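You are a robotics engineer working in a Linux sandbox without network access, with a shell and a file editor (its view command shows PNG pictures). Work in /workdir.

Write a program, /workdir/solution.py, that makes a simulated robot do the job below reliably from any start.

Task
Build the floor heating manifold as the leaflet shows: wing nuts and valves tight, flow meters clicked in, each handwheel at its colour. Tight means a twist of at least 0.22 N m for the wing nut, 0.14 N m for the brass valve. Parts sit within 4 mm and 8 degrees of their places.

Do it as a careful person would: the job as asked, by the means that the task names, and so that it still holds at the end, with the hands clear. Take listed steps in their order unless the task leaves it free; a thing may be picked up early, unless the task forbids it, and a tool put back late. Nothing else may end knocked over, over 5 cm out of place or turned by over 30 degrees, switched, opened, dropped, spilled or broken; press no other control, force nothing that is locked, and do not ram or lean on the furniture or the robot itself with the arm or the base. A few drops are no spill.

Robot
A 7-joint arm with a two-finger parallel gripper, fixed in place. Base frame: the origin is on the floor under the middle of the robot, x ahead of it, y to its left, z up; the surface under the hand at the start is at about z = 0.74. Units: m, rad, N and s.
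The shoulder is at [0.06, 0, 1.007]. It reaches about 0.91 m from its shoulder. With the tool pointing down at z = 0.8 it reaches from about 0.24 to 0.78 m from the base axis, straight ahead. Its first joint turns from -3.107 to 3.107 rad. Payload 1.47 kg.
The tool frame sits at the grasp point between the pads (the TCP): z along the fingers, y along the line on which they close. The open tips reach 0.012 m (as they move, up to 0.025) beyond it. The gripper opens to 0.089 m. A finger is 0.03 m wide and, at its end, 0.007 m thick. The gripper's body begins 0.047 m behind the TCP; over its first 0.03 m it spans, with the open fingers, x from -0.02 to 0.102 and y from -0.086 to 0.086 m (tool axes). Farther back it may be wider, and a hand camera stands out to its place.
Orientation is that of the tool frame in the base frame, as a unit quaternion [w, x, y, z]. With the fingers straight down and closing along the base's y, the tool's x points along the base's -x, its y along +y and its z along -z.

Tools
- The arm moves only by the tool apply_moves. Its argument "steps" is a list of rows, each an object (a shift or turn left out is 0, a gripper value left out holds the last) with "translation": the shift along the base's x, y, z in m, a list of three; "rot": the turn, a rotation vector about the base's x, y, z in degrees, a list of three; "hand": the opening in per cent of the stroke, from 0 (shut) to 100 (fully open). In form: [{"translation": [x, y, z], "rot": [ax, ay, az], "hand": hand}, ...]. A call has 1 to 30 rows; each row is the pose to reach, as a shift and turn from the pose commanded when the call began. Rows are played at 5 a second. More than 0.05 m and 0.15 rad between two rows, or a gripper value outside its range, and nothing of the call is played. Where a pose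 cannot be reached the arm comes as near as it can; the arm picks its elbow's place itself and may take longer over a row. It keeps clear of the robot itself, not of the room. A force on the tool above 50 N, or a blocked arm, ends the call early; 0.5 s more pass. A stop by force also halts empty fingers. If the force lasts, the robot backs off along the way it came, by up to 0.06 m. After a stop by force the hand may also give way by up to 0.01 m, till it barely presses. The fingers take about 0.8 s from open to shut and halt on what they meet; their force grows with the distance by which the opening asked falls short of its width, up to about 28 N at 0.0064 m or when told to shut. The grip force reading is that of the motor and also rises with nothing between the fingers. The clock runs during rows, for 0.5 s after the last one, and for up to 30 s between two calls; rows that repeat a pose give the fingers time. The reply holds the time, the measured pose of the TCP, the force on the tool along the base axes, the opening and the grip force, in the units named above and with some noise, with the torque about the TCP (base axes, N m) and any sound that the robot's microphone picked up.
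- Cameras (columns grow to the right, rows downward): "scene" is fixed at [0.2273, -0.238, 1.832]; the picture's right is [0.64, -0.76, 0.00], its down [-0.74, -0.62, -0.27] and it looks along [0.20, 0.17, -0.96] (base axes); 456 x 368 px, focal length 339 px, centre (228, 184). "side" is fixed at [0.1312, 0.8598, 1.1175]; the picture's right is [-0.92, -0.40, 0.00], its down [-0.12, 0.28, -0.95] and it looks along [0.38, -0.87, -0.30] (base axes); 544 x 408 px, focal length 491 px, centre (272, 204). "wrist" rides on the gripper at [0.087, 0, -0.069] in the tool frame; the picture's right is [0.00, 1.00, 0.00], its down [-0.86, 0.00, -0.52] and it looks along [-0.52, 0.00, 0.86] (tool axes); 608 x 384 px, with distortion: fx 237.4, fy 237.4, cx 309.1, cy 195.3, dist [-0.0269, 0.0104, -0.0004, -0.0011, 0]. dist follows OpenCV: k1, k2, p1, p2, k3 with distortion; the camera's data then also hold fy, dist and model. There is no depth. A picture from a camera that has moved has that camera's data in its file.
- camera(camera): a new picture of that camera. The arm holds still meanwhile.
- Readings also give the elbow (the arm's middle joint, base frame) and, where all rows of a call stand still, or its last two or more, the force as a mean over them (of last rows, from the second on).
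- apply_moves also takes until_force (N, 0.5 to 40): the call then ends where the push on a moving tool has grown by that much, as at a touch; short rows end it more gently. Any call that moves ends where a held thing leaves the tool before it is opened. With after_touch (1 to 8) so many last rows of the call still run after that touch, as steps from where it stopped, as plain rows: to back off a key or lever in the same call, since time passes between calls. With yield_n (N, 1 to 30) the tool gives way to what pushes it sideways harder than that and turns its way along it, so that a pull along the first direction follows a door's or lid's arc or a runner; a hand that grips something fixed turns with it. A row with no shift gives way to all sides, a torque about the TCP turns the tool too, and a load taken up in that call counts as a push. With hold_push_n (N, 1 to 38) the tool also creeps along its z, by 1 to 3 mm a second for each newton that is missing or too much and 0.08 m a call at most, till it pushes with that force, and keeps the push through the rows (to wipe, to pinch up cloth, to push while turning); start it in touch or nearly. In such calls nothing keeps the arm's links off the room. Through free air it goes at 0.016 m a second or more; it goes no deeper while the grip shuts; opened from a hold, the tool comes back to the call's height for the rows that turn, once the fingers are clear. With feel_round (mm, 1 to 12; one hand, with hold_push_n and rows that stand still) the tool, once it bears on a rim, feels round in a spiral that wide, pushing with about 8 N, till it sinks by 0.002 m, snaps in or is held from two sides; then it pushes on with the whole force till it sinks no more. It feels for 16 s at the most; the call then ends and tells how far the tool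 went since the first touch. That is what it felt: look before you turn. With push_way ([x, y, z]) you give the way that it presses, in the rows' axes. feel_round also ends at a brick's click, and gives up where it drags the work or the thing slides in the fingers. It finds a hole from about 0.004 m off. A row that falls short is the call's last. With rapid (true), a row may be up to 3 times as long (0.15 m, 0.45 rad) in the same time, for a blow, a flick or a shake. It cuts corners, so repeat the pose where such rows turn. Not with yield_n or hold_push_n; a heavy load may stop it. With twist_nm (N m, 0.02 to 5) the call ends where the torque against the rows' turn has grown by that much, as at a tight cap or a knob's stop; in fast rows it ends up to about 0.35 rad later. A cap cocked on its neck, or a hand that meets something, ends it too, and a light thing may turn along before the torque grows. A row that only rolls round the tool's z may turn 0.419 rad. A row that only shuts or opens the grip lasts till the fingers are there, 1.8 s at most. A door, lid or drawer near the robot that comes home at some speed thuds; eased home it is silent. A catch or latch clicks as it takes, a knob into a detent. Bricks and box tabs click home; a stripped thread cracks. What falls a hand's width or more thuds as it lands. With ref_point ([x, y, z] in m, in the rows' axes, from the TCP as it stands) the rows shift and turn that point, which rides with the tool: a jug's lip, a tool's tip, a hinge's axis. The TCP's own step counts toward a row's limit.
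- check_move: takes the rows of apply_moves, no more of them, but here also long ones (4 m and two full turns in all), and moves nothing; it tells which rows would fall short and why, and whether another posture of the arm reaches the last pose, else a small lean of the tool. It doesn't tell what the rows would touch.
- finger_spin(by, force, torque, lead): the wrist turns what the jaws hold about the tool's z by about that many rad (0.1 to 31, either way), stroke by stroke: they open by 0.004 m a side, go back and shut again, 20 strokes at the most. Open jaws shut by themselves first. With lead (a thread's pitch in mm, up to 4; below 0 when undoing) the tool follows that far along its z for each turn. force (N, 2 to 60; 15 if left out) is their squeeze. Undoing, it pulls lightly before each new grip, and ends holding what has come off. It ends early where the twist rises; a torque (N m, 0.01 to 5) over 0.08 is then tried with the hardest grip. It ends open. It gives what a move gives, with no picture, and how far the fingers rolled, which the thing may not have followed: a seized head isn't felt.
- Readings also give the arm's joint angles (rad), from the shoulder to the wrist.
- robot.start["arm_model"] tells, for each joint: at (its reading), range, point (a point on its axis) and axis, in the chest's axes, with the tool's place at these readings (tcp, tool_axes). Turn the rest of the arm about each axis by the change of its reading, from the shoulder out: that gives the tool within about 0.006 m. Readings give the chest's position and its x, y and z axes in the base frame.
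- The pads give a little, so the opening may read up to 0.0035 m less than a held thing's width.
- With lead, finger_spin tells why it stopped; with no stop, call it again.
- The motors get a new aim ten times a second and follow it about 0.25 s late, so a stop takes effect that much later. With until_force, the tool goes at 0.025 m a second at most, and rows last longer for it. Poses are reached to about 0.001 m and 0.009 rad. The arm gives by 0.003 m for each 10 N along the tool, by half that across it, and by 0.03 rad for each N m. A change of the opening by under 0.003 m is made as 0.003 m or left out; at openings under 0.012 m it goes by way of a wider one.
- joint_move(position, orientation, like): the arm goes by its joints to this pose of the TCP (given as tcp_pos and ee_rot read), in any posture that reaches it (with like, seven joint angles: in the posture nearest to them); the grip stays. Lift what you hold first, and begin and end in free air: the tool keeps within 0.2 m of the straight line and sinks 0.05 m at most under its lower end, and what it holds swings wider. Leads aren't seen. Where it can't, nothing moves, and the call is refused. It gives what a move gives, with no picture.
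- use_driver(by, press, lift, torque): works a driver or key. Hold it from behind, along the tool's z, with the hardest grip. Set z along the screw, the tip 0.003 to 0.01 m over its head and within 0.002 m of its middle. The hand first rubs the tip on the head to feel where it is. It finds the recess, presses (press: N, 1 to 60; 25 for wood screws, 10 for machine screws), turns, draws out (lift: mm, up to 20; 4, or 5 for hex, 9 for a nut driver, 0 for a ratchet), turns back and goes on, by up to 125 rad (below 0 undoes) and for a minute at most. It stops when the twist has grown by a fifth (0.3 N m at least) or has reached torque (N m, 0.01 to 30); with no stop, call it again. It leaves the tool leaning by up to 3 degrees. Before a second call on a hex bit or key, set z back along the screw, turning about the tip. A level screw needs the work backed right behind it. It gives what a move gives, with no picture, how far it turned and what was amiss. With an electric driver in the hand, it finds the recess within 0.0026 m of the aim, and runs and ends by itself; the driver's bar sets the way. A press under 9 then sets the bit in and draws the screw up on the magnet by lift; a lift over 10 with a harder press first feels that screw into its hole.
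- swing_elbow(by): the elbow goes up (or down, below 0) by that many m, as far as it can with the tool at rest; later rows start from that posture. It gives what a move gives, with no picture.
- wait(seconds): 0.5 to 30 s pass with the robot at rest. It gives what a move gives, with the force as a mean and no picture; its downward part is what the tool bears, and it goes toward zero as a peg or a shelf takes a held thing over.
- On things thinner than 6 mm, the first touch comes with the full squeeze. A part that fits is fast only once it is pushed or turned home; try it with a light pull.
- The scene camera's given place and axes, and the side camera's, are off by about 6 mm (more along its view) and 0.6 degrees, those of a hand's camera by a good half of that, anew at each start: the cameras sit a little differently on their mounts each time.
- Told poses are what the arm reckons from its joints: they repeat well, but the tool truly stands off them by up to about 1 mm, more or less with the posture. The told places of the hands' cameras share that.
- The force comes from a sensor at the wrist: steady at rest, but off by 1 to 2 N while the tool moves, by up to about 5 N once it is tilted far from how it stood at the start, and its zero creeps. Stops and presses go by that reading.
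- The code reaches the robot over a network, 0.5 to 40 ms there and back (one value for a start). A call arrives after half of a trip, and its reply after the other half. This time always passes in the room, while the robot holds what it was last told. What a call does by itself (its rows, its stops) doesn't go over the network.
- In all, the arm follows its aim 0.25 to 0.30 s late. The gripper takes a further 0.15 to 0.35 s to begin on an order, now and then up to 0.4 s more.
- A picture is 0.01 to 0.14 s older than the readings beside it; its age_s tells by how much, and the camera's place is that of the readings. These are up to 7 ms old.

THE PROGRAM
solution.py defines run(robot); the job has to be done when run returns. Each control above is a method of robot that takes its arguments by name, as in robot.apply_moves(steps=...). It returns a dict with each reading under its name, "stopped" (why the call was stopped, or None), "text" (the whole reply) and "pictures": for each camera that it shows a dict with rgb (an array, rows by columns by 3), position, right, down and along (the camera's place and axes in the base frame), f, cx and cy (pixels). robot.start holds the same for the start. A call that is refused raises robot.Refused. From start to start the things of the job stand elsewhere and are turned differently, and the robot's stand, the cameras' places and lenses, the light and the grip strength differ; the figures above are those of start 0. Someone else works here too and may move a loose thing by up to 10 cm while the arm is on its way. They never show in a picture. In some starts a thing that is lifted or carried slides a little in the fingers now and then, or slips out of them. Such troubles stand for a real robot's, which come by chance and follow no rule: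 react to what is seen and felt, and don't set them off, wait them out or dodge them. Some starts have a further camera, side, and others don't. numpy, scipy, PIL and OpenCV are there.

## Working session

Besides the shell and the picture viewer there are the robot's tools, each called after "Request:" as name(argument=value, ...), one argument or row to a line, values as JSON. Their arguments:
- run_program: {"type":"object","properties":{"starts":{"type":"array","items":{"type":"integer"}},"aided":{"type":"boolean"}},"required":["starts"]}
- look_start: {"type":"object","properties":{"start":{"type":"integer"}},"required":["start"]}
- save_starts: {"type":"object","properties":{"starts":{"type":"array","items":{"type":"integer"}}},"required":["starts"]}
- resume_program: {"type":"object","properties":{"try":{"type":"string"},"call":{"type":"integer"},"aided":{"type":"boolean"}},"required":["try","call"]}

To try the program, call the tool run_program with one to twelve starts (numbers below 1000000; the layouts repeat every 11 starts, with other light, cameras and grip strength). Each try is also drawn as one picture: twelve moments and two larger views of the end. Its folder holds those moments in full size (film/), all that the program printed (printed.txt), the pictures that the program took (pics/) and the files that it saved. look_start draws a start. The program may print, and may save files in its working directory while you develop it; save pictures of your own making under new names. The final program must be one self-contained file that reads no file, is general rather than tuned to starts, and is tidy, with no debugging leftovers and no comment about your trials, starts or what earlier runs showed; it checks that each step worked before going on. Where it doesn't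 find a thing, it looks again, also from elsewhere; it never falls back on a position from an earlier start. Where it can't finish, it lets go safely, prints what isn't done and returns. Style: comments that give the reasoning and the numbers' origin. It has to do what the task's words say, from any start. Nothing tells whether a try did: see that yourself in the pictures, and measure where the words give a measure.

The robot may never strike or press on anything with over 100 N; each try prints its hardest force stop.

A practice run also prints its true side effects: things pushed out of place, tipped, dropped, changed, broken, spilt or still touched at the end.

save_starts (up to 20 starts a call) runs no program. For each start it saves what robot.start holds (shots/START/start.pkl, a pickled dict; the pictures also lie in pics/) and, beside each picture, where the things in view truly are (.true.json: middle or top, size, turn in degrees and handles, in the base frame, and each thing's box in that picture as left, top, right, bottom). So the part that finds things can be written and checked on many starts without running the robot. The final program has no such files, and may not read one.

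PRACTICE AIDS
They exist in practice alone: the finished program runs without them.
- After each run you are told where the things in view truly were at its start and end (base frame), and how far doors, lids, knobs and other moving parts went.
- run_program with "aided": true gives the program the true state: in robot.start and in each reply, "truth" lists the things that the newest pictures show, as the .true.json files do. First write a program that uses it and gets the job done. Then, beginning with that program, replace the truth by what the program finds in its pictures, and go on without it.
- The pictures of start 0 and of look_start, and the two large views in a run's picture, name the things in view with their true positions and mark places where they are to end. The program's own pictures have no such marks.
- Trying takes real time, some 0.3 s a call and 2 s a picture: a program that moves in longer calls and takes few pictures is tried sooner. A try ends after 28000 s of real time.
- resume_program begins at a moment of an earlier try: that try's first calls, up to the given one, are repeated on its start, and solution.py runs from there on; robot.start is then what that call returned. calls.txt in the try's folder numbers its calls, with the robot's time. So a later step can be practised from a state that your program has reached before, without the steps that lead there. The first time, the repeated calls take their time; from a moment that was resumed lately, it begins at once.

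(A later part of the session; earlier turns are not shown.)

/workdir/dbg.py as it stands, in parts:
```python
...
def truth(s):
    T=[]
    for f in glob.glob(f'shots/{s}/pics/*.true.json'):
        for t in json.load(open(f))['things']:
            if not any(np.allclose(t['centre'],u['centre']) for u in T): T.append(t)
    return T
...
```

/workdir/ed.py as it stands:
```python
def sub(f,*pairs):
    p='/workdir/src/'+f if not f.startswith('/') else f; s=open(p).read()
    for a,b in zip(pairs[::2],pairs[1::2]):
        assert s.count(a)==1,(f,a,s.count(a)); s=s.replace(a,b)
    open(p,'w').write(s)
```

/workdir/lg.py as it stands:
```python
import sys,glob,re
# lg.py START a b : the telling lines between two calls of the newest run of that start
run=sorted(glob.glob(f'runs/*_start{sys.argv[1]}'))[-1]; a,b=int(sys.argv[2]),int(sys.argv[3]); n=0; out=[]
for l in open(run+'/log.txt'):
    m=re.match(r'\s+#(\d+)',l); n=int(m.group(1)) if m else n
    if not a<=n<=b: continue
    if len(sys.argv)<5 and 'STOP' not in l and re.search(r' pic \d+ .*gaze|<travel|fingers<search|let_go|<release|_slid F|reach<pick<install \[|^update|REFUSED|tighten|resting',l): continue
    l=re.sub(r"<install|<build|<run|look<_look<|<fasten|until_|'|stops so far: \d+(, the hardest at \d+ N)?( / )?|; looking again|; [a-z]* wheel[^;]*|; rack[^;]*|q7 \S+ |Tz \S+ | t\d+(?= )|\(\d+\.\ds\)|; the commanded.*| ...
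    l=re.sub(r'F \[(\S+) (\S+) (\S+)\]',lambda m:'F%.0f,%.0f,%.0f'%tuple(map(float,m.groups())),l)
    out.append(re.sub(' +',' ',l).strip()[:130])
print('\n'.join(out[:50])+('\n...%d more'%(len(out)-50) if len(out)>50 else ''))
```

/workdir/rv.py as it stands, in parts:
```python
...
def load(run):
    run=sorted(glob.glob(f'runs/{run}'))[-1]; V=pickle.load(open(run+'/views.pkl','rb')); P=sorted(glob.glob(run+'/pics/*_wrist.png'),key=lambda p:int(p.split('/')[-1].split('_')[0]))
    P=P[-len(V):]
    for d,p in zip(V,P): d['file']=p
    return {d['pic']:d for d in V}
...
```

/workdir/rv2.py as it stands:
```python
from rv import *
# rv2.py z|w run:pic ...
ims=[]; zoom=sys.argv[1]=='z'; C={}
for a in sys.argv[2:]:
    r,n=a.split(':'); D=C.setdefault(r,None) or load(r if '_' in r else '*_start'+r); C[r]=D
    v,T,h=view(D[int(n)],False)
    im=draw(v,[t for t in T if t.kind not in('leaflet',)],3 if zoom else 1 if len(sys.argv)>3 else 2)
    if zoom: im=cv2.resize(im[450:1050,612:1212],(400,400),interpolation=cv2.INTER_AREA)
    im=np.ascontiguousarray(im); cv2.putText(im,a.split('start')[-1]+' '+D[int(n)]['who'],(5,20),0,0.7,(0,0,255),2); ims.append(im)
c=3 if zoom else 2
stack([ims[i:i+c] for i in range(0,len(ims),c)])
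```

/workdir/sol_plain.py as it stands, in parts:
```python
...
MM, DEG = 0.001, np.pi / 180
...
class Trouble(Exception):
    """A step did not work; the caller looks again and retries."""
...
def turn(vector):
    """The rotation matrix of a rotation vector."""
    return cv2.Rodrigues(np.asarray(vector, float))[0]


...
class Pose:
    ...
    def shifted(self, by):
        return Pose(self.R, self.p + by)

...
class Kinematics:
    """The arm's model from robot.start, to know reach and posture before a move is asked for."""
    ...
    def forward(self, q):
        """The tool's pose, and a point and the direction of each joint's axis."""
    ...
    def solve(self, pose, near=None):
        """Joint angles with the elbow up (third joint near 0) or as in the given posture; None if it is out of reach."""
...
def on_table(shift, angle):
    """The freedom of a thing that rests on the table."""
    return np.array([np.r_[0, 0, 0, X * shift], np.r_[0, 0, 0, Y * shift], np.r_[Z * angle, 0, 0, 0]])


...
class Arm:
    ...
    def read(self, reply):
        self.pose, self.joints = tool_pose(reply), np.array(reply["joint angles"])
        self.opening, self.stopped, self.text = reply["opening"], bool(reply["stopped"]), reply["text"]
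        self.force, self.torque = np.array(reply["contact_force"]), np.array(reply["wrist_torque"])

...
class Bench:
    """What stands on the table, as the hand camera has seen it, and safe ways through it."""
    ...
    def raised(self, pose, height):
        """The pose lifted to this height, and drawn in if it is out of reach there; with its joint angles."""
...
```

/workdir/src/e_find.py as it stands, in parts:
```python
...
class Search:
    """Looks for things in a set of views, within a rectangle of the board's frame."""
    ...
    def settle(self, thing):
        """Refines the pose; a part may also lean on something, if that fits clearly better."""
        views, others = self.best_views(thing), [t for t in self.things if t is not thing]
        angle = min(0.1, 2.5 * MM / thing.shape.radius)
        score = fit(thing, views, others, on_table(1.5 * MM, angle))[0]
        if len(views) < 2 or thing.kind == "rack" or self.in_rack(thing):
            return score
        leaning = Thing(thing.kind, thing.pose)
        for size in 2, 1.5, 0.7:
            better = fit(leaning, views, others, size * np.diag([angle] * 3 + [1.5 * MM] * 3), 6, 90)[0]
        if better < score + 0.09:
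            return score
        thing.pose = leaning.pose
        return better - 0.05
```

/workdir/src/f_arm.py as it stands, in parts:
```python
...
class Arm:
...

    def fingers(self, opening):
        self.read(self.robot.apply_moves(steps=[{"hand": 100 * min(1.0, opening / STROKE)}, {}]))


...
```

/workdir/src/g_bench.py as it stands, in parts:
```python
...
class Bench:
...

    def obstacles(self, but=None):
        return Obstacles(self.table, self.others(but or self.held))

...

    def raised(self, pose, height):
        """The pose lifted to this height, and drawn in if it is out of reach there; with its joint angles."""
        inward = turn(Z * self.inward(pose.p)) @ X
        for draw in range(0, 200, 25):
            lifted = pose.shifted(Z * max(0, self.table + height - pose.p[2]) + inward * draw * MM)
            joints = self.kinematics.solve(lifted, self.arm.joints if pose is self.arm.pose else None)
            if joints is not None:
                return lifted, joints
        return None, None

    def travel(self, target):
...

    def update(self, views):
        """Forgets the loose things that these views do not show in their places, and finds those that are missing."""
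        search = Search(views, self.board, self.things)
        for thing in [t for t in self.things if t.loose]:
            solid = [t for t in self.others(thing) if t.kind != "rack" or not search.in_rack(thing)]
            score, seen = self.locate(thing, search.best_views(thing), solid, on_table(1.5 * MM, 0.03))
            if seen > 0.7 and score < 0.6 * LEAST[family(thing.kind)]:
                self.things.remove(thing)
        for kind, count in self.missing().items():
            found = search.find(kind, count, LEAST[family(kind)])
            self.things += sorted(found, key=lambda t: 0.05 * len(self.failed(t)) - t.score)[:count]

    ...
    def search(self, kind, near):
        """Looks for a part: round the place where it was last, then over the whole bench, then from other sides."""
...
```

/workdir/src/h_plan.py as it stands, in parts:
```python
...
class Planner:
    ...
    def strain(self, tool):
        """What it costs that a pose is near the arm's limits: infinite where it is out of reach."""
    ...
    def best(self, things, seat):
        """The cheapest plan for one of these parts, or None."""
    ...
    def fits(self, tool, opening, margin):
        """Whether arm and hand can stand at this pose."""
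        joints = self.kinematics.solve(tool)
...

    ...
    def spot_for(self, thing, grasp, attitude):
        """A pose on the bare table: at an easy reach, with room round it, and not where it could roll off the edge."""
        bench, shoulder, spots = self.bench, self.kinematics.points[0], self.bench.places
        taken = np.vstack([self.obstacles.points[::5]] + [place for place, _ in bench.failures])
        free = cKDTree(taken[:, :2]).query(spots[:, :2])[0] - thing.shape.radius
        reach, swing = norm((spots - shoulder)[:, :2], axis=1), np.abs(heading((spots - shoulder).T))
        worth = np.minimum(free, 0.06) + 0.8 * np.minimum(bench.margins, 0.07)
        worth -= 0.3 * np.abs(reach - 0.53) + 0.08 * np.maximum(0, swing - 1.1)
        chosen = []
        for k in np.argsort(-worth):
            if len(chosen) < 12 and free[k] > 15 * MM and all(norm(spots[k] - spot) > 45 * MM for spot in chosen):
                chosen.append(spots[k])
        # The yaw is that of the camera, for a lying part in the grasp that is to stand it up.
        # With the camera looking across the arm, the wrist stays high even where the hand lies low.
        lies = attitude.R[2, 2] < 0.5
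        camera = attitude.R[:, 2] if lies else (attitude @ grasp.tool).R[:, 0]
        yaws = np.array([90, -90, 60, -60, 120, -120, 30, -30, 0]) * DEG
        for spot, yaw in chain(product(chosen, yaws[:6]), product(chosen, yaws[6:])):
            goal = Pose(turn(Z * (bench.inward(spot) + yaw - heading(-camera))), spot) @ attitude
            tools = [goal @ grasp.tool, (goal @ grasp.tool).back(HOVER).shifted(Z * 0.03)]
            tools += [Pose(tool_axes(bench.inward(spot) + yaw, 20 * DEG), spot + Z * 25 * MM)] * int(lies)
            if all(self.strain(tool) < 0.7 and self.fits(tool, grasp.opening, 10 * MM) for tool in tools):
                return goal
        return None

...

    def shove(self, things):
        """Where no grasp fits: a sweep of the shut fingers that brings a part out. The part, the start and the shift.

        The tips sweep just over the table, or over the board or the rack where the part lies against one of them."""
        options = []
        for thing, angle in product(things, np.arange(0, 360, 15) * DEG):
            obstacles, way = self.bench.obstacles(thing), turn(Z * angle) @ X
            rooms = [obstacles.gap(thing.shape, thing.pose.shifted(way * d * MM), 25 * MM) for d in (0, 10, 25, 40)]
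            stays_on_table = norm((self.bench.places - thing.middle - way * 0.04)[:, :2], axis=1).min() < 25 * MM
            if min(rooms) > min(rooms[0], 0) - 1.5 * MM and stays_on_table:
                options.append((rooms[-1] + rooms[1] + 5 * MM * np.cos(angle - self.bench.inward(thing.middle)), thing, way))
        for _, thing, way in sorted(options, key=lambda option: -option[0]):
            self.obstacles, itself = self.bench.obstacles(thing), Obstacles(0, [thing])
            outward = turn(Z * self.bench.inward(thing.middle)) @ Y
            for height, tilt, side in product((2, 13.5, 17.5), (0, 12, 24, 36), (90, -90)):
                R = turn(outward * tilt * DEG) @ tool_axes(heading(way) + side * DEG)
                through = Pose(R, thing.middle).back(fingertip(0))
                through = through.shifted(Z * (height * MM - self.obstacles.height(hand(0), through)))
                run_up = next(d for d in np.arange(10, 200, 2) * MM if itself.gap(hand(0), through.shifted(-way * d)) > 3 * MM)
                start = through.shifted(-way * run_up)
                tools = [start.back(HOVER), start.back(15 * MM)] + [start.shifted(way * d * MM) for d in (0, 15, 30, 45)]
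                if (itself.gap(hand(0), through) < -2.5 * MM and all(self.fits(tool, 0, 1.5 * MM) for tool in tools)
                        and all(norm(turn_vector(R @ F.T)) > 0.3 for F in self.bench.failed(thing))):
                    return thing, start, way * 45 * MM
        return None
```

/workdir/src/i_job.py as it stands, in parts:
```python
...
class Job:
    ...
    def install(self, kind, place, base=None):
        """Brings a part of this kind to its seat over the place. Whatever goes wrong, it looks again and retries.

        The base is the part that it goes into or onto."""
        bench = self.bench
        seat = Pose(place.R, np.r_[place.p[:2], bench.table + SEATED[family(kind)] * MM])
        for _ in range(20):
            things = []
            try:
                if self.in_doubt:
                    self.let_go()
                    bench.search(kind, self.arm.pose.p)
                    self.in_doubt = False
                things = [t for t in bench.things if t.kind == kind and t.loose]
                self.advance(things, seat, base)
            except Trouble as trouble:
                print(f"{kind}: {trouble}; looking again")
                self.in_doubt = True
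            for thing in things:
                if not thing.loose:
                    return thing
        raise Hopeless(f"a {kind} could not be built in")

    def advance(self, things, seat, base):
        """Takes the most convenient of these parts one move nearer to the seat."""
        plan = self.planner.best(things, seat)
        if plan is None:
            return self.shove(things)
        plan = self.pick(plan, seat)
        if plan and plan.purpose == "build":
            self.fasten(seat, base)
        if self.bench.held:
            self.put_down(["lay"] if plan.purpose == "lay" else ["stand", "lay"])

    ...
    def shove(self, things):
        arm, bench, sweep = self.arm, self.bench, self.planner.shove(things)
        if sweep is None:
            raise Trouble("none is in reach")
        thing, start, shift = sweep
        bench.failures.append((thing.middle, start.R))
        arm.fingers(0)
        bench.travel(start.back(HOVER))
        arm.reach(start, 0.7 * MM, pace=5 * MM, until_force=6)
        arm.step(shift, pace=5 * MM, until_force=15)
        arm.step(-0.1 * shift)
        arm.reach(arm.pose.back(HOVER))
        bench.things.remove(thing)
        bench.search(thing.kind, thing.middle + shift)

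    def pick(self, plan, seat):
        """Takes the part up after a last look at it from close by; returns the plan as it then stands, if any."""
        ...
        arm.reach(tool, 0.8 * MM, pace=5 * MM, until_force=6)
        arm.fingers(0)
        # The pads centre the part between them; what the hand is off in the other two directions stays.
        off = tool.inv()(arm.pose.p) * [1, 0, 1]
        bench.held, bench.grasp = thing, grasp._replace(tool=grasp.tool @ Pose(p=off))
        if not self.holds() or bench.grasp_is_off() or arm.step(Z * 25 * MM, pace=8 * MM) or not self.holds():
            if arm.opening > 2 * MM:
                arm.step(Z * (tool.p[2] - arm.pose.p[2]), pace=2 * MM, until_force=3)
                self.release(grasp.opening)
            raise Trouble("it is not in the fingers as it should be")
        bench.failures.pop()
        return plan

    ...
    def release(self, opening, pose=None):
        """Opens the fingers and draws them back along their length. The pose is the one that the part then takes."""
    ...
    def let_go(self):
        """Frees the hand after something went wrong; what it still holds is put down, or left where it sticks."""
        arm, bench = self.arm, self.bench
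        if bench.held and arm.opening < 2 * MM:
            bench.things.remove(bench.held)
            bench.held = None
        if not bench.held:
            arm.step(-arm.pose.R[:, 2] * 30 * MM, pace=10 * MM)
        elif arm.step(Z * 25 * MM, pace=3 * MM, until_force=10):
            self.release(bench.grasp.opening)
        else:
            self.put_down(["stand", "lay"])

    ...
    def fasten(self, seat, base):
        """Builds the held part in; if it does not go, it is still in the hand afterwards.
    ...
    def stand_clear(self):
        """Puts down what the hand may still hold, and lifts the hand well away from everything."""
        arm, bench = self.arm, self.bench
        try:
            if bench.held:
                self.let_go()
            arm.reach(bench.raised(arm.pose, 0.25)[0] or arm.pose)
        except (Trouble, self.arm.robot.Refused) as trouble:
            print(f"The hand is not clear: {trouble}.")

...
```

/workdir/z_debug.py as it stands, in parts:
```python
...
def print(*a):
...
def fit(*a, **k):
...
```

```bash
cd /workdir && python3 lg.py 125 540 572 all | cut -c1-150; echo; python3 lg.py 126 474 492 all| grep -v "travel" | cut -c1-170; grep "^update" runs/022_start126/log.txt | sed -n '1p;2p;$p' | cut -c1-700
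```

```text
#540 pic 73 grasp_is_off
truth in tool [-0.9 -0.3 0.3] tilt 90 believed 90
grasp_is_off False 0.26
#541 pick<advance [-298.6 -8.3 55.4] F1,0,-1 o 26.3
#542 pic 74 load_has_slid
truth in tool [-1.2 0.1 1.0] tilt 90 believed 90
load_has_slid False 0.68 0.75 0.76
resting_place [-250.0 40.0 0.8] tilt 6
#543 reach<travel<put_down [-298.8 -7.8 140.2] F1,0,-1 o 26.3
REFUSED joint_move it found no way there; nothing moved
#544 reach<swing<travel [-294.2 -8.8 134.7] F1,0,-1 o 26.3
#545 reach<swing<travel [-289.1 -8.1 129.9] F0,0,-1 o 26.3
#546 reach<swing<travel [-285.2 -8.0 126.8] F0,-0,-1 o 26.3
#547 reach<swing<travel [-280.3 -6.4 123.4] F0,0,-1 o 26.3
#548 reach<swing<travel [-276.8 -5.3 121.2] F0,0,-1 o 26.3
#549 reach<swing<travel [-272.3 -2.9 119.4] F1,0,-1 o 26.3
#550 reach<swing<travel [-268.9 0.4 118.7] F0,0,-1 o 26.3
#551 reach<swing<travel [-266.0 2.0 119.1] F1,0,-1 o 26.3
#552 reach<swing<travel [-263.6 6.2 119.0] F1,-0,-1 o 26.3
#553 reach<swing<travel [-262.1 9.1 120.7] F1,-0,-1 o 26.3
#554 reach<swing<travel [-260.7 14.1 122.1] F1,-0,-1 o 26.3
#555 reach<swing<travel [-259.3 16.8 124.9] F1,-0,-1 o 26.3
#556 reach<swing<travel [-260.8 21.2 127.6] F1,-0,-1 o 26.3
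#557 reach<swing<travel [-260.3 25.7 131.1] F1,-0,-1 o 26.3
#558 reach<swing<travel [-263.1 29.2 136.0] F1,0,-1 o 26.3
#559 reach<swing<travel [-265.0 33.7 139.7] F0,-0,-1 o 26.3
#560 reach<travel<put_down [-265.7 33.2 52.6] F1,-0,-1 o 26.3
#561 pic 75 load_has_slid
truth in tool [-0.8 0.4 0.6] tilt 6 believed 6
load_has_slid False 0.75 0.82 0.83
#562 put_down<advance {force: 3} [-266.0 33.3 25.5] F1,-0,0 o 26.3 STOP
#563 fingers<release<put_down [-265.8 32.5 25.4] F1,0,-0 o 41.1
#564 reach<release<put_down [-303.8 16.0 46.4] F1,-0,-0 o 41.4
best valve [-250.8 40.1 19.0] tilt 0 cost 0.0 w 23.4 open 37.4 build
#565 fingers<pick<advance [-303.8 16.1 46.4] F1,-0,-0 o 37.7
TROUBLE valve: there is no clear way
#566 let_go [-330.2 4.7 57.7] F1,0,-0 o 37.7
#567 fingers<search [-330.1 4.8 57.7] F1,-0,-0 o 88.8
update missing {}; valve [375.1 -21.8 11.7] tilt 90 0.61; valve [326.1 -11.8 11.7] tilt 90 0.60; valve [439.4 73.4 13.5] tilt 71 0
best valve [-250.8 40.1 19.0] tilt 0 cost 0.1 w 23.4 open 37.4 build
#568 fingers<pick<advance [-330.1 4.8 57.7] F1,0,-0 o 37.7
TROUBLE valve: there is no clear way
#569 let_go [-338.9 0.4 61.4] [1.9 1.1 -0.3 1.1 -0.7 1.6 2.3] F0,0,-0 o 37.7 STOP the arm was blocked (arm near the robots body)
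#570 fingers<search [-338.3 0.5 61.3] F1,0,-0 o 88.8
update missing {}; valve [375.1 -21.8 11.7] tilt 90 0.61; valve [326.1 -11.8 11.7] tilt 90 0.60; valve [439.4 73.4 13.5] tilt 71 0
best valve [-250.8 40.1 19.0] tilt 0 cost 0.1 w 23.4 open 37.4 build
#571 fingers<pick<advance [-338.3 0.5 61.4] F1,-0,-0 o 37.4
TROUBLE valve: there is no clear way
#572 let_go [-339.7 0.2 62.1] [1.9 1.1 -0.3 1.1 -0.7 1.6 2.3] F0,-0,-0 o 37.4 STOP the arm was blocked (arm near the robots body)

#474 fingers<pick<advance [25.2 53.6 172.9] F-0,0,1 o 39.2
#478 pic 62 confirm
confirm meter [206.8 98.3 6.2] tilt 99 True score 0.89 seen 1.00
best None
best None
TROUBLE meter: none is in reach
#479 let_go [188.7 119.9 113.1] F-0,0,0 o 39.2
#480 fingers<search [188.6 119.8 113.6] F-0,0,0 o 88.7
#482 pic 63 gaze
#484 pic 64 gaze
#486 pic 65 gaze
update missing {}; meter [205.4 104.6 6.2] tilt 99 0.59; valve [460.1 9.9 11.7] tilt 90 0.63; valve [388.3 -35.5 11.7] tilt 90 0.6
best meter [205.4 104.6 6.2] tilt 99 cost 27.1 w 25.0 open 31.0 lay
#487 fingers<pick<advance [208.9 55.6 187.5] F-0,-0,0 o 31.1
#490 pic 66 confirm
confirm meter [206.4 98.1 6.2] tilt 99 True score 0.89 seen 1.00
best None
best None
TROUBLE meter: none is in reach
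#491 let_go [191.0 120.4 113.7] F-0,0,0 o 31.1
#492 fingers<search [190.7 120.4 112.8] F-0,0,0 o 88.7
update missing {}; rack [321.3 52.5 8.0] tilt 0 0.85; red bar [-382.0 138.4 22.5] tilt 0 0.89; blue bar [-269.1 38.6 22.5] tilt 0 0.71; strap [140.2 -158.1 7.0] tilt 0 0.98; strap [-196.1 -124.2 7.0] tilt 0 0.94; yellow wheel [321.3 -128.6 11.0] tilt 0 0.91; green wheel [260.4 -86.9 11.0] tilt 0 0.89; orange wheel [466.8 -167.6 6.6] tilt 5 1.00; purple wheel [320.7 -69.4 11.0] tilt 0 0.96; meter [348.2 82.8 37.5] tilt 0 0.70; meter [370.0 151.1 12.1] tilt 99 0.65; meter [294.2 82.7 37.5] tilt 0 0.64; meter [204.0 104.8 6.2] tilt 99 0.59; valve [459.1 8.9 11.7] tilt 90 0.63; valve [387.4 -36.7 11.7] tilt 90 0.61; valve [294.1 23.5 28.0] tilt 0 0.57; valve [252.0 -31.2 11.7] tilt 90 0.50; nut 
update missing {}; rack [320.3 54.1 8.0] tilt 0 0.85; yellow wheel [320.4 -126.7 11.0] tilt 0 0.91; green wheel [260.1 -85.4 11.0] tilt 0 0.89; orange wheel [470.8 -171.6 6.6] tilt 5 1.00; purple wheel [320.1 -68.6 11.0] tilt 0 0.96; meter [205.4 104.6 6.2] tilt 99 0.59; valve [460.1 9.9 11.7] tilt 90 0.63; valve [388.3 -35.5 11.7] tilt 90 0.61; valve [292.9 24.0 28.0] tilt 0 0.57; valve [251.6 -29.8 11.7] tilt 90 0.50 (1.1s)
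update missing {}; rack [320.6 53.2 8.0] tilt 0 0.85; yellow wheel [321.0 -127.8 11.0] tilt 0 0.91; green wheel [260.4 -86.1 11.0] tilt 0 0.89; orange wheel [468.3 -169.8 6.6] tilt 5 1.00; purple wheel [320.3 -69.6 11.0] tilt 0 0.96; meter [206.7 103.7 6.2] tilt 99 0.59; valve [459.3 9.4 11.7] tilt 90 0.63; valve [386.8 -36.0 11.7] tilt 90 0.61; valve [293.4 23.8 28.0] tilt 0 0.57; valve [251.8 -30.4 11.7] tilt 90 0.50 (0.9s)
```

```bash
cd /workdir && python3 lg.py 124 575 590 all | cut -c1-150; grep "#582 " runs/022_start124/log.txt;  python3 lg.py 124 618 634 all | cut -c1-150
```

```text
#575 reach<advance [75.3 52.0 139.6] F-1,0,-1 o 15.2
#576 reach<advance [76.6 53.0 138.5] F-0,0,-1 o 15.2
#577 reach<advance [75.0 52.9 139.0] F-1,0,-0 o 15.2
#578 pic 87 fasten
truth in tool [-1.6 1.2 0.4] tilt 0 believed 0
drift [-0.1 0.3 0.0] score 0.79 seen 0.71
#579 reach<advance [76.4 52.0 138.7] F-0,0,-1 o 15.2
#580 reach<advance [75.5 52.6 138.6] F-1,0,-0 o 15.2
#581 press<click {force: 2} [75.3 52.8 128.5] F-1,0,-0 o 15.2 STOP
#582 press<click {force: 36} [75.9 53.8 120.7] F-3,-1,2 o 15.2 STOP heard: snap / the force on the tool passed its limit at 62 N (
#583 fingers<release<finish [75.6 55.2 119.5] F-0,0,-0 o 27.4
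#584 reach<release<finish [75.9 54.2 170.1] F-0,0,-0 o 27.4
install DONE meter [75.8 52.6 99.0] tilt 0 t=967
#585 reach<travel<gaze [75.7 54.9 200.2] F-1,0,-0 o 27.4
#586 swing<travel<gaze [-46.3 -79.5 200.6] F0,0,0 o 27.4
#587 reach<travel<gaze [-45.2 -79.6 150.1] F0,1,0 o 27.4
#588 pic 88 gaze
#589 swing<travel<gaze [-52.1 -52.7 154.0] F-1,0,-0 o 27.4
#590 pic 89 gaze
  #582 t964 press<click<fasten {'until_force': 36} [75.9 53.8 120.7] q7 0.10 F [-3.1 -1.2 1.8] Tz -0.02 o 15.2 STOP heard: snap / stops so far: 1, the hardest at 62 N / stopped in row 18: the force on the tool passed its limit at 62 N (the readings are from after the stop); the 
#618 reach<advance [-76.0 -50.6 122.0] F-1,0,-1 o 23.2
#619 reach<advance [-76.1 -49.0 121.8] F-0,0,-1 o 23.2
#620 reach<advance [-76.2 -49.8 121.5] F-1,0,-1 o 23.2
#621 start_thread<advance {force: 2} [-76.2 -49.8 112.5] F-1,0,0 o 23.2 STOP
#622 start_thread<advance {hold_push_n: 4} [-76.6 -51.9 112.0] [0.8 0.1 0.3 2.3 -0.0 0.8 -1.4] F0,1,2 o 23.2 STOP the force on the
#623 start_thread<advance [-76.7 -53.2 115.9] F-0,0,-1 o 23.2
#624 start_thread<advance [-76.5 -53.1 120.0] F-1,0,-1 o 23.2
#625 start_thread<advance [-76.9 -53.1 120.0] F-0,0,-1 o 23.2
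#626 fasten<advance [-77.0 -52.9 121.9] F-1,0,-1 o 23.2
#627 reach<advance [-76.5 -50.5 121.2] F-1,0,-1 o 23.2
#628 reach<advance [-77.9 -48.9 122.1] F-0,0,-1 o 23.2
#629 reach<advance [-77.9 -50.1 121.8] F-0,0,-1 o 23.2
#630 start_thread<advance {force: 2} [-77.7 -49.7 114.6] F-0,0,0 o 23.2 STOP
#631 start_thread<advance {hold_push_n: 4} [-76.2 -51.8 114.5] [0.9 0.1 0.2 2.3 -0.0 0.8 1.5] F-0,-3,3 o 22.8 STOP the force on th
#632 start_thread<advance [-77.6 -50.7 119.0] F-0,0,-1 o 22.8
#633 start_thread<advance [-77.5 -51.1 122.4] F-0,0,-1 o 22.8
#634 start_thread<advance [-77.4 -50.5 122.5] F-0,0,-1 o 22.8
```

```bash
cd /workdir && cat > x17.py <<'EOF'
import glob,re,sys,collections,numpy as np
R=collections.defaultdict(list)
for run in sorted(glob.glob('runs/'+sys.argv[1]+'*')):
    L=open(run+'/log.txt').read().split('\n'); kind=None
    for i,l in enumerate(L):
        m=re.match(r'best (?:\w+ )?(bar|strap|nut|meter|valve|wheel) .*tilt (\d+).* (build|stand|lay)',l)
        if m: kind=(m.group(1),m.group(3))
        if 'grasp_is_off' in l and 'pic' in l and 'truth in tool' in L[i+1]:
            R[kind].append([float(x) for x in re.search(r'\[(.*)\]',L[i+1]).group(1).split()])
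for k,v in sorted(R.items()):
    v=np.array(v); print(k,len(v),'mean',v.mean(0).round(2),'sd',v.std(0).round(2),'max',np.abs(v).max(0))
EOF
python3 x17.py 022; grep -h "grasp_is_off True" -B3 runs/022*/log.txt | cut -c1-140; python3 lg.py 113 48 92 | cut -c1-130
```

```text
('bar', 'build') 26 mean [-0.51 -0.03  0.02] sd [0.88 0.59 0.82] max [2.1 1.3 2.5]
('meter', 'build') 36 mean [-0.65  0.06  0.01] sd [0.84 0.63 0.75] max [2.3 1.3 2.5]
('meter', 'lay') 11 mean [-0.09 -0.08  0.66] sd [1.39 0.43 0.47] max [2.2 1.  1.5]
('meter', 'stand') 26 mean [ 0.52 -0.04  0.1 ] sd [1.16 0.48 0.99] max [3.2 1.8 1.9]
('nut', 'build') 24 mean [ 0.65  0.01 -0.23] sd [0.79 0.61 0.79] max [1.9 1.3 2.5]
('nut', 'lay') 1 mean [-0.9 -0.2 -0.3] sd [0. 0. 0.] max [0.9 0.2 0.3]
('nut', 'stand') 24 mean [0.24 0.01 0.27] sd [0.95 0.44 0.79] max [1.8 1.2 2.1]
('strap', 'build') 24 mean [-0.04  0.1   0.27] sd [1.12 0.37 0.79] max [2.6 0.7 2. ]
('strap', 'stand') 1 mean [-0.7 -0.7  0.6] sd [0. 0. 0.] max [0.7 0.7 0.6]
('valve', 'build') 30 mean [-0.67 -0.08  0.49] sd [0.89 0.56 0.43] max [2.4 1.4 1.1]
('valve', 'lay') 6 mean [-1.    0.13  0.2 ] sd [0.81 0.33 0.44] max [1.8 0.6 0.8]
('valve', 'stand') 17 mean [-0.74  0.01  0.23] sd [1.21 0.53 0.5 ] max [2.9 1.1 1.2]
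('wheel', 'build') 40 mean [-1.06  0.04  0.49] sd [0.98 0.55 0.43] max [2.8 1.1 1.1]
('wheel', 'stand') 1 mean [-1.3 -0.7  0.5] sd [0. 0. 0.] max [1.3 0.7 0.5]
#48 pic 16 confirm
confirm blue bar [-257.7 -27.2 22.5] tilt 0 True score 0.89 seen 0.83
best blue bar [-257.7 -27.2 22.5] tilt 0 cost 0.1 w 34.0 open 48.0 build
#49 reach<pick<advance [-261.1 -18.5 70.3] F-0,-0,0 o 48.8
#50 reach<pick<advance {force: 6} [-261.7 -18.2 40.9] F-0,-0,0 o 48.8
#51 fingers<pick<advance [-261.8 -18.2 40.9] F-0,-1,0 o 33.9
#52 pic 17 grasp_is_off
truth in tool [-1.5 0.3 0.6] tilt 0 believed 0
grasp_is_off False 0.13
#53 pick<advance [-261.7 -18.0 65.8] [1.3 0.5 0.0 1.9 -0.0 0.8 0.8] F0,0,-0 o 14.1 STOP the held thing left the tool
#54 pick<advance {force: 3} [-261.7 -18.0 65.8] F-0,0,0 o 14.1 STOP
TROUBLE blue bar: it is not in the fingers as it should be
best blue bar [-254.3 -26.6 47.4] tilt 0 cost 0.1 w 34.0 open 48.0 build
#65 fingers<pick<advance [-244.6 3.2 178.6] F-0,0,-0 o 48.3
#67 pic 21 confirm
confirm blue bar [-259.3 -26.6 47.4] tilt 0 True score 0.42 seen 0.82
best blue bar [-259.3 -26.6 47.4] tilt 0 cost 0.1 w 34.0 open 48.0 build
#68 reach<pick<advance [-263.9 -18.0 95.4] F-0,-0,-0 o 48.3
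#69 reach<pick<advance {force: 6} [-262.5 -17.8 65.6] F-0,0,0 o 48.3
#70 fingers<pick<advance [-262.3 -18.0 65.6] F0,-1,0 o 14.1
#71 pick<advance {force: 3} [-262.3 -18.0 65.6] F0,-1,0 o 14.1
TROUBLE blue bar: it is not in the fingers as it should be
best blue bar [-254.7 -26.6 47.4] tilt 0 cost 0.3 w 34.0 open 48.0 build
#82 fingers<pick<advance [-245.5 4.5 178.4] F-0,0,0 o 48.0
#84 pic 25 confirm
confirm blue bar [-258.0 -55.3 47.4] tilt 0 True score 0.46 seen 0.70
best blue bar [-258.0 -55.3 47.4] tilt 0 cost 0.1 w 34.0 open 48.0 build
#86 reach<pick<advance [-262.0 -46.8 95.9] F0,-0,-0 o 48.0
#87 reach<pick<advance {force: 6} [-262.1 -46.5 66.1] F-0,0,0 o 48.0
#88 fingers<pick<advance [-265.5 -44.4 71.7] F-2,2,7 o 0.0
TROUBLE blue bar: it is not in the fingers as it should be
```

```bash
cd /workdir && grep -hE "^(best|resting|confirm|TROUBLE)" runs/022_start125/log.txt | sed -n '/valve/,$p' | head -12 | cut -c1-120; grep -E "^resting" runs/022_start125/log.txt | cut -c1-50 | tr '\n' ';'; cat > t16.py <<'EOF'
from sol_plain import *
import pickle
np.set_printoptions(precision=2,suppress=True)
st=pickle.load(open('shots/113/start.pkl','rb')); k=Kinematics(st)
class A: pass
a=A(); a.kinematics=k; b=Bench(a)
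for q in ([1.9,1.1,-0.3,1.1,-0.7,1.6,2.3],[1.8,1.1,-0.3,1.1,-0.7,1.6,2.3]):
    a.joints=np.array(q); a.pose=k.forward(a.joints)[0]; print(a.pose.p, k.solve(a.pose,a.joints), k.solve(a.pose))
    for h in 0.11,0.17,0.24,0.35: print(h,b.raised(a.pose,h)[1])
EOF
python3 t16.py; grep -m3 "calls\|#56[0-4]" runs/022_start125/calls.txt | cut -c1-200
```

```text
best valve [236.2 -11.2 11.7] tilt 90 cost 20.9 w 38.0 open 52.0 lay (4.7s)
confirm valve [236.0 -10.7 11.7] tilt 90 True score 0.75 seen 1.00 (0.1s)
best valve [236.0 -10.7 11.7] tilt 90 cost 21.1 w 38.0 open 52.0 lay (1.7s)
resting_place [-275.0 -10.0 11.7] tilt 90 (0.0s)
best valve [-294.0 -9.5 11.7] tilt 90 cost 12.1 w 27.0 open 41.0 stand (0.8s)
confirm valve [-295.2 -7.7 11.7] tilt 90 True score 0.83 seen 1.00 (0.1s)
best valve [-295.2 -7.7 11.7] tilt 90 cost 12.1 w 27.0 open 41.0 stand (0.3s)
resting_place [-250.0 40.0 0.8] tilt 6 (0.1s)
best valve [-250.8 40.1 19.0] tilt 0 cost 0.0 w 23.4 open 37.4 build (0.1s)
TROUBLE valve: there is no clear way; looking again
best valve [-250.8 40.1 19.0] tilt 0 cost 0.1 w 23.4 open 37.4 build (0.1s)
TROUBLE valve: there is no clear way; looking again
resting_place [500.0 -135.0 2.5] tilt 18 (0.1s);resting_place [500.0 -135.0 2.5] tilt 18 (0.1s);resting_place [500.0 -135.0 0.0] tilt 0 (0.1s);resting_place [500.0 -135.0 0.0] tilt 0 (0.1s);resting_place [-275.0 -10.0 11.7] tilt 90 (0.0s);resting_place [-250.0 40.0 0.8] tilt 6 (0.1s);[0.17 0.59 0.82] [ 1.8  1.1 -0.3  1.1 -0.7  1.6  2.3] [ 1.74  1.08 -0.    1.08 -0.93  1.71  2.38]
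0.11 None
0.17 None
0.24 None
0.35 None
[0.23 0.57 0.82] [ 1.8  1.1 -0.3  1.1 -0.7  1.6  2.3] [ 1.64  1.08 -0.    1.08 -0.93  1.71  2.38]
0.11 None
0.17 None
0.24 None
0.35 [ 1.79  0.86 -0.3   0.8  -0.84  1.94  1.89]
```

```bash
cd /workdir && python3 lg.py 113 88 125 | cut -c1-130; python3 - <<'EOF'
import pickle,numpy as np
for pic,tr in pickle.load(open('/workdir/runs/022_start113/truth.pkl','rb')):
    tr=tr['things'] if isinstance(tr,dict) else tr
    if pic in(16,17,18,21,22,25,26,29,30): print(pic,[{k:v for k,v in t.items() if k in('centre','tilt','turn','yaw','size')} for t in tr if 'blue' in t['name']])
EOF
OMP_NUM_THREADS=1 python3 rv2.py w 022_start113:17 022_start113:18 022_start113:21 022_start113:27
```

```text
#88 fingers<pick<advance [-265.5 -44.4 71.7] F-2,2,7 o 0.0
TROUBLE blue bar: it is not in the fingers as it should be
best blue bar [-258.3 -25.6 22.5] tilt 0 cost 0.3 w 34.0 open 48.0 build
#98 fingers<pick<advance [-246.1 -24.5 178.4] F-0,-0,-0 o 48.3
#101 pic 29 confirm
confirm blue bar [-258.5 -26.4 22.5] tilt 0 True score 0.92 seen 0.79
best blue bar [-258.5 -26.4 22.5] tilt 0 cost 0.3 w 34.0 open 48.0 build
#102 reach<pick<advance [-262.8 -17.6 70.0] F-0,0,-0 o 48.3
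#103 reach<pick<advance {force: 6} [-262.4 -17.5 41.4] F-0,0,0 o 48.3
#104 fingers<pick<advance [-262.7 -17.5 41.6] F-1,0,0 o 33.9
#105 pic 30 grasp_is_off
truth in tool [1.0 0.3 1.5] tilt 0 believed 0
grasp_is_off False 0.13
#106 pick<advance [-262.5 -17.5 66.7] F-0,-0,-6 o 33.9
#110 reach<advance [0.2 -52.3 94.8] F-0,-0,-6 o 33.9
#111 reach<advance [-0.8 -52.1 93.9] F0,-0,-6 o 33.9
#112 reach<advance [0.5 -51.9 94.0] F-0,0,-6 o 33.9
#113 press<lower {force: 2} [0.6 -52.1 85.3] F-0,-0,-5 o 33.9 STOP
#114 press<lower {force: 9} [0.0 -52.1 80.2] F-0,-0,-4 o 33.9 STOP
#117 pic 31 confirm
confirm blue bar [-6.8 -56.9 54.0] tilt 0 True score 0.84 seen 0.80
install DONE blue bar [-6.8 -56.9 54.0] tilt 0 t=205
best strap [75.7 -175.3 7.0] tilt 0 cost 0.1 w 22.0 open 36.0 build
#118 fingers<pick<advance [-0.0 -52.0 129.5] F-0,0,-0 o 35.5
#121 pic 32 confirm
confirm strap [75.5 -175.0 7.0] tilt 0 True score 1.21 seen 1.00
best strap [75.5 -175.0 7.0] tilt 0 cost 0.1 w 22.0 open 36.0 build
#122 reach<pick<advance [74.9 -174.4 60.6] F-0,-0,0 o 35.5
#123 reach<pick<advance {force: 6} [75.7 -175.1 30.1] F-0,0,0 o 35.5
#124 fingers<pick<advance [75.7 -175.2 30.2] F0,0,0 o 22.1
#125 pic 33 grasp_is_off
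truth in tool [-1.3 -0.2 1.1] tilt 0 believed 0
grasp_is_off False 0.84
16 [{'centre': [0.176, 0.527, 0.762], 'size': [0.32, 0.056, 0.045], 'yaw': 35.0, 'tilt': 0}]
17 [{'centre': [0.177, 0.526, 0.763], 'size': [0.32, 0.056, 0.045], 'yaw': 35.0, 'tilt': 0}]
18 [{'centre': [0.178, 0.527, 0.762], 'size': [0.32, 0.056, 0.045], 'yaw': 35.0, 'tilt': 0}]
21 [{'centre': [0.178, 0.527, 0.762], 'size': [0.32, 0.056, 0.045], 'yaw': 35.0, 'tilt': 0}]
22 [{'centre': [0.178, 0.528, 0.762], 'size': [0.32, 0.056, 0.045], 'yaw': 35.0, 'tilt': 0}]
25 [{'centre': [0.178, 0.528, 0.762], 'size': [0.32, 0.056, 0.045], 'yaw': 35.0, 'tilt': 0}]
26 [{'centre': [0.177, 0.529, 0.762], 'size': [0.32, 0.056, 0.045], 'yaw': 35.0, 'tilt': 0}]
29 [{'centre': [0.177, 0.529, 0.762], 'size': [0.32, 0.056, 0.045], 'yaw': 35.0, 'tilt': 0}]
30 [{'centre': [0.177, 0.528, 0.762], 'size': [0.32, 0.056, 0.045], 'yaw': 35.0, 'tilt': 0}]
```

View /workdir/v/a.png

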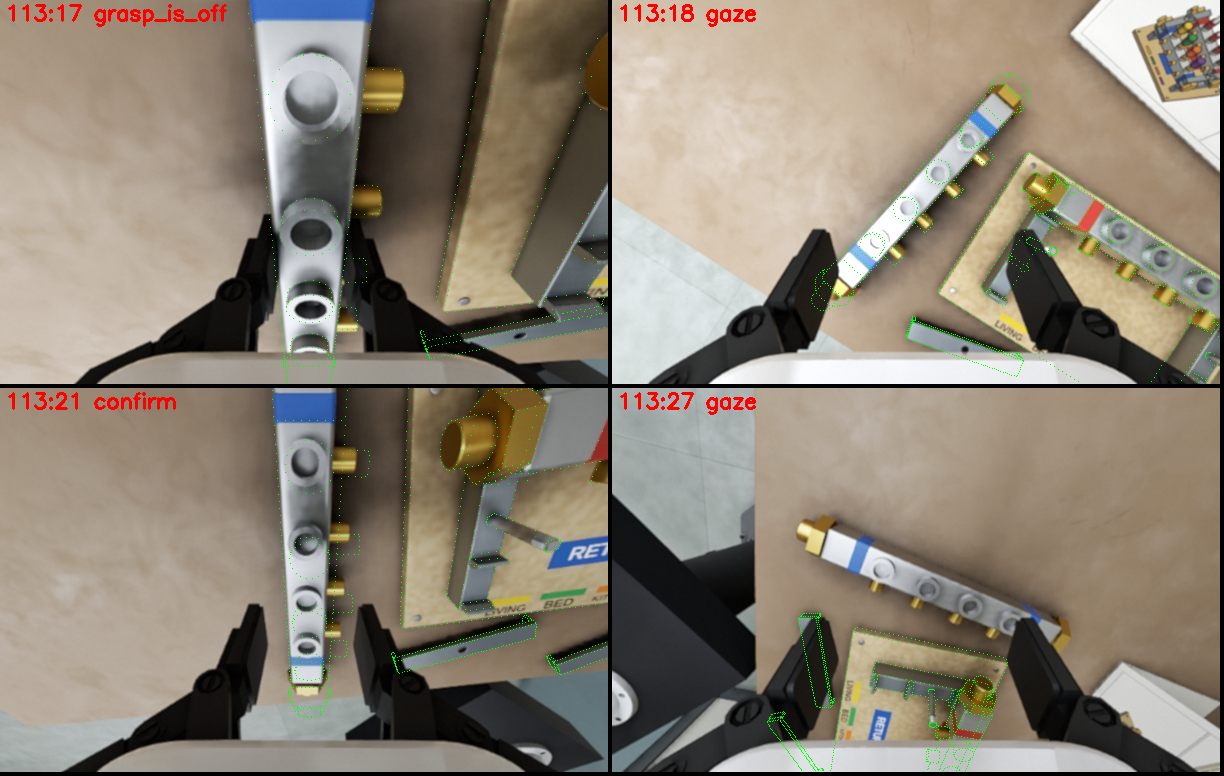

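```bash
cd /workdir && cat > x18.py <<'EOF'
import glob,re,pickle,numpy as np
for run in sorted(glob.glob('runs/019*')+glob.glob('runs/02*')):
    L=open(run+'/log.txt').read().split('\n'); kind=None; pic=0; t0=0
    T=dict(pickle.load(open(run+'/truth.pkl','rb'))); get=lambda p:(T[p]['things'] if isinstance(T[p],dict) else T[p]) if p in T else []
    for i,l in enumerate(L):
        m=re.match(r'best (?:\w+ )?(bar|strap|nut|meter|valve|wheel) .* (build|stand|lay)',l)
        if m: kind=m.group(1)+' '+m.group(2)
        m=re.search(r' pic (\d+)',l)
        if m: pic=int(m.group(1))
        m=re.match(r'\s+#(\d+) t(\d+) (\w+<\w+)\S* (?:\{.*?\})? ?(\[.*?\])',l)
        if m and m.group(3)=='fingers<pick': t0=int(m.group(2)); p0=m.group(4)
        if m and 'left the tool' in l:
            a,b=get(pic),get(pic+2); ch=[]
            if len(a)==len(b):
                ch=['%s z%.0f tilt%s d%.0f'%(y['name'].split()[-1],y['centre'][2]*1000-740,y['tilt'],1000*np.linalg.norm(np.subtract(x['centre'],y['centre'])[:2])) for x,y in zip(a,b) if np.linalg.norm(np.subtract(x['centre'],y['centre']))>0.004]
            print(run[-3:],kind,'+%ds'%(int(m.group(2))-t0),m.group(3),m.group(4),'; '.join(ch)[:90])
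EOF
python3 x18.py
```

```text
101 valve stand +3s reach<travel [205.8 -36.2 137.7] valve z12 tilt90 d20
101 valve stand +2s pick<install [-292.2 -115.1 55.5] valve z12 tilt90 d25
101 valve build +1s pick<install [-274.9 0.1 59.0] 
103 valve stand +2s pick<install [386.7 -58.7 55.7] valve z12 tilt90 d38
105 valve build +1s pick<install [293.0 25.9 69.7] 
106 strap build +2s pick<install [-326.3 -51.1 55.8] strap z7 tilt0 d14
110 nut lay +1s pick<install [118.9 -144.2 53.0] nut z7 tilt120 d39
115 valve build +3s reach<travel [293.2 26.2 199.3] 
115 valve build +5s swing<travel [209.7 31.2 202.8] valve z35 tilt0 d74
117 meter stand +3s reach<travel [283.9 218.2 169.8] meter z12 tilt99 d138
117 valve lay +3s reach<travel [195.0 -2.4 110.4] handwheel z11 tilt0 d67; handwheel z11 tilt0 d23; valve z11 tilt90 d65
117 valve stand +4s reach<travel [221.5 -62.2 139.8] valve z12 tilt90 d68
121 valve build +1s pick<advance [298.1 26.6 70.1] 
121 valve build +2s let_go<install [298.3 26.6 90.2] 
113 bar build +2s pick<advance [-261.7 -18.0 65.8] 
122 meter stand +4s reach<travel [505.4 -87.5 199.7] 
129 meter build +5s swing<travel [50.8 71.5 170.0] meter z12 tilt99 d693
129 valve build +2s pick<advance [575.1 -134.2 60.1] 
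130 valve stand +4s reach<travel [252.4 -28.9 169.8] valve z27 tilt90 d73
```

```bash
cd /workdir && cat > /tmp/e1.py <<'EOF'
from ed import sub
sub('f_arm.py',
'''    def fingers(self, opening):''','''    def raise_elbow(self):
        """In straight moves the arm picks its elbow's place itself, and may get near the limit of its first joint."""
        if abs(self.joints[2]) > 0.15:
            self.read(self.robot.swing_elbow(by=0.1))

    def fingers(self, opening):''')
sub('g_bench.py',
'''    def raised(self, pose, height):
        """The pose lifted to this height, and drawn in if it is out of reach there; with its joint angles."""
        inward = turn(Z * self.inward(pose.p)) @ X
        for draw in range(0, 200, 25):
            lifted = pose.shifted(Z * max(0, self.table + height - pose.p[2]) + inward * draw * MM)
            joints = self.kinematics.solve(lifted, self.arm.joints if pose is self.arm.pose else None)
''','''    def raised(self, pose, height):
        """The pose lifted to this height, and drawn in if it is out of reach there; with its joint angles."""
        postures = [self.arm.joints, None] if pose is self.arm.pose else [None]
        if pose is self.arm.pose and pose.p[2] > self.table + height:
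            return pose, self.arm.joints
        inward = turn(Z * self.inward(pose.p)) @ X
        for draw, posture in product(range(0, 200, 25), postures):
            lifted = pose.shifted(Z * max(0, self.table + height - pose.p[2]) + inward * draw * MM)
            joints = self.kinematics.solve(lifted, posture)
''',
'''    def update(self, views):''','''    def forget(self, things):
        self.things = [t for t in self.things if t not in things]

    def update(self, views):''',
'''                self.things.remove(thing)
        for kind, count in self.missing''','''                self.forget([thing])
        for kind, count in self.missing''',
'''        search = Search(views, self.board, self.things)
        for thing in [t for t in self.things if t.loose]:''','''        search = Search(views, self.board, self.things)
        for thing in [t for t in self.things if t.loose]:''',
'''        self.things = [t for t in self.things if t not in things]''','''        self.things[:] = [t for t in self.things if t not in things]''')
sub('e_find.py',
'''            better = fit(leaning, views, others, size * np.diag([angle] * 3 + [1.5 * MM] * 3), 6, 90)[0]
        if better''','''            fit(leaning, views, others, size * np.diag([angle] * 3 + [1.5 * MM] * 3), 6, 90)
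        under_table = self.board.p[2] - leaning.pose(thing.shape.corners)[:, 2].min()
        leaning.pose = leaning.pose.shifted(Z * max(0, under_table))
        better = fit(leaning, views, others, on_table(1.5 * MM, angle))[0]
        if better''')
sub('h_plan.py',
'''        for spot, yaw in chain(product(chosen, yaws[:6]), product(chosen, yaws[6:])):
''','''        for most, spot, yaw in chain(product((0.05, 0.7), chosen, yaws[:6]), product([0.7], chosen, yaws[6:])):
''',
"if all(self.strain(tool) < 0.7 and self.fits(tool, grasp.opening, 10 * MM) for tool in tools):",
"if all(self.strain(tool) < most and self.fits(tool, grasp.opening, 10 * MM) for tool in tools):")
sub('i_job.py',
"            except Trouble as trouble:\n                print(f\"{kind}","            except (Trouble, self.arm.robot.Refused) as trouble:\n                print(f\"{kind}",
'''        """Takes the most convenient of these parts one move nearer to the seat."""
        plan = self.planner.best(things, seat)
        if plan is None:
            return self.shove(things)
        plan = self.pick(plan, seat)
        if plan and plan.purpose == "build":
            self.fasten(seat, base)
        if self.bench.held:
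''','''        """Takes the most convenient of these parts one move nearer to the seat, or clears the way to one of them."""
        bench, planner = self.bench, self.planner
        plan = planner.best(things, seat)
        sweep = None if plan else planner.shove(things)
        if sweep:
            return self.shove(*sweep)
        plan = plan or planner.best(bench.neighbours(things), seat)
        if plan is None:
            bench.forget(things)  # they may have been mismeasured
            raise Trouble("none is in reach")
        plan = self.pick(plan, seat)
        if plan and plan.purpose == "build" and plan.thing in things:
            self.fasten(seat, base)
        if bench.held:
''',
'''    def shove(self, things):
        arm, bench, sweep = self.arm, self.bench, self.planner.shove(things)
        if sweep is None:
            raise Trouble("none is in reach")
        thing, start, shift = sweep
''','''    def shove(self, thing, start, shift):
        """Sweeps a part out of its corner with the shut fingers, and looks where it has come to rest."""
        arm, bench = self.arm, self.bench
''',
'''        bench.things.remove(thing)
        bench.search(thing.kind, thing.middle + shift)''','''        bench.forget([thing])
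        bench.search(thing.kind, thing.middle + shift)''',
'''            bench.things.remove(thing)
            raise Trouble("it is not where it was")''','''            bench.forget([thing])
            raise Trouble("it is not where it was")''',
'''                self.release(grasp.opening)
            raise Trouble(''','''                self.release(grasp.opening)
            bench.forget([thing])
            raise Trouble(''',
'''            bench.things.remove(bench.held)
            bench.held = None
        if not bench.held:
''','''            bench.forget([bench.held])
            bench.held = None
        arm.raise_elbow()
        if not bench.held:
''')
sub('g_bench.py',
'''    def obstacles(self, but=None):''','''    def neighbours(self, things):
        """The other loose parts within a hand's width of these."""
        return [t for t in self.things if t.loose and t.kind != "rack" and t not in things
                and any(norm(t.middle - other.middle) < t.shape.radius + 60 * MM for other in things)]

    def obstacles(self, but=None):''')
EOF
PYTHONPATH=. python3 /tmp/e1.py && ./mk.sh z_debug.py && python3 t16.py; grep -n "things.remove" src/*.py; cat rs.py; cat plan.py | head -40
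```

```text
[0.17 0.59 0.82] [ 1.8  1.1 -0.3  1.1 -0.7  1.6  2.3] [ 1.74  1.08 -0.    1.08 -0.93  1.71  2.38]
0.11 [ 1.74  1.03 -0.    1.1  -0.93  1.73  2.35]
0.17 [ 1.75  0.93 -0.    1.1  -0.94  1.79  2.28]
0.24 [ 1.75  0.86 -0.    1.05 -0.96  1.87  2.17]
0.35 [ 1.77  0.85 -0.    0.78 -1.05  2.03  1.94]
[0.23 0.57 0.82] [ 1.8  1.1 -0.3  1.1 -0.7  1.6  2.3] [ 1.64  1.08 -0.    1.08 -0.93  1.71  2.38]
0.11 [ 1.64  1.03 -0.    1.1  -0.93  1.73  2.35]
0.17 [ 1.65  0.93 -0.    1.1  -0.94  1.79  2.28]
0.24 [ 1.65  0.86 -0.    1.05 -0.96  1.87  2.17]
0.35 [ 1.79  0.86 -0.3   0.8  -0.84  1.94  1.89]
# replay of take_stock from a run's pictures
from rv import *
import time
class FA: pass
def stock(run,update=True):
    D=load(run); L=open(glob.glob(f'runs/{run}*')[0]+'/log.txt').read()
    import re
    m=re.search(r'take_stock board \[(.*?)\] (\S+)',L); p=np.array(m.group(1).split(),float)*MM
    n=int(re.findall(r'pic (\d+)',L[:L.index('\nupdate')])[-1])
    vs=[]
    for k in range(2,n+1):
        v=view(D[k],False)[0]; v.told=v.camera; vs.append(v)
    a=FA(); a.kinematics=Kinematics(pickle.load(open('shots/0/start.pkl','rb'))); b=Bench(a)
    close,wide=vs[:-5],vs[-5:]
    b.find_board=lambda: Pose(turn(Z*float(m.group(2))*DEG),p)
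    q=[[],close]; b.gaze=lambda *a: q.pop(0); w=[wide]; b.survey=lambda *a: w.pop(0) if w else []
    if not update: b.update=lambda v:None
    try: b.take_stock()
    except Exception as e:
        if update: raise
    return b,close,wide
def show(b):
    return '; '.join('%s %d,%d %.2f'%(t.kind,*(b.board.inv()(t.middle)[:2]*1000),getattr(t,'score',0)) for t in b.things[1:])
if __name__=='__main__':
    for r in sys.argv[1:]:
        b,close,wide=stock(r); print(r,b.missing(),show(b))
def bench_at(run,pic,first=14):
    D=load(run); s=int(run.split('start')[1]); a=FA(); a.kinematics=Kinematics(pickle.load(open(f'shots/{s%11}/start.pkl','rb'))); b=Bench(a)
    v,T,h=view(D[pic],False); b.things=T; b.board=T[0].pose; b.table=b.board.p[2]
    b.places,b.margins=stock(run)[0].places,stock(run)[0].margins; return b,h,D
from sol_plain import *
import pickle
COL={TABLE:(60,60,60),WOOD:(140,190,220),STEEL:(170,170,170),GLASS:(220,200,200),PAPER:(250,250,250),BRASS:(30,150,200),RED:(0,0,220),BLUE:(220,60,0),YELLOW:(0,230,230),GREEN:(0,170,0),ORANGE:(0,120,255),PURPLE:(200,0,150)}
def planimg(things,board,sc=0.62,xr=(-0.52,0.56),yr=(-0.36,0.27),extra=[]):
    W,H=int((xr[1]-xr[0])*1000*sc),int((yr[1]-yr[0])*1000*sc); im=np.full((H,W,3),(70,90,110),'u1'); bi=board.inv()
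    def px(p):
        q=bi(p); return np.stack([(q[...,0]-xr[0])*1000*sc,(yr[1]-q[...,1])*1000*sc],-1)
    pcs=[(t.pose(h.points),m) for t in things for h,m in zip(t.shape.hulls,t.shape.materials)]+extra
    for P,m in sorted(pcs,key=lambda x:x[0][:,2].max()):
        h=cv2.convexHull((px(P)*16).astype('i4')); cv2.fillConvexPoly(im,h,COL[m],cv2.LINE_AA,4); cv2.polylines(im,[h],True,(0,0,0),1,cv2.LINE_AA,4)
    c=px(np.array([0.06,0,0.74]))
    for r in 0.2,0.4,0.6,0.7: cv2.circle(im,tuple(c.astype(int)),int(r*1000*sc),(0,255,255),1,cv2.LINE_AA)
    return im
def layout(s):
    T=[Thing(k,Pose(R,p),k not in('board','rack')) for k,R,p in pickle.load(open(f'v/things{s}.pkl','rb'))]
    return T,T[0].pose
if __name__=='__main__':
    from dbg import stack
    ims=[]
    for s in range(11):
        T,b=layout(s); im=planimg(T,b); cv2.putText(im,str(s),(5,20),0,0.7,(255,255,255),2); ims.append(im)
    stack([ims[i:i+3] for i in range(0,11,3)])
```

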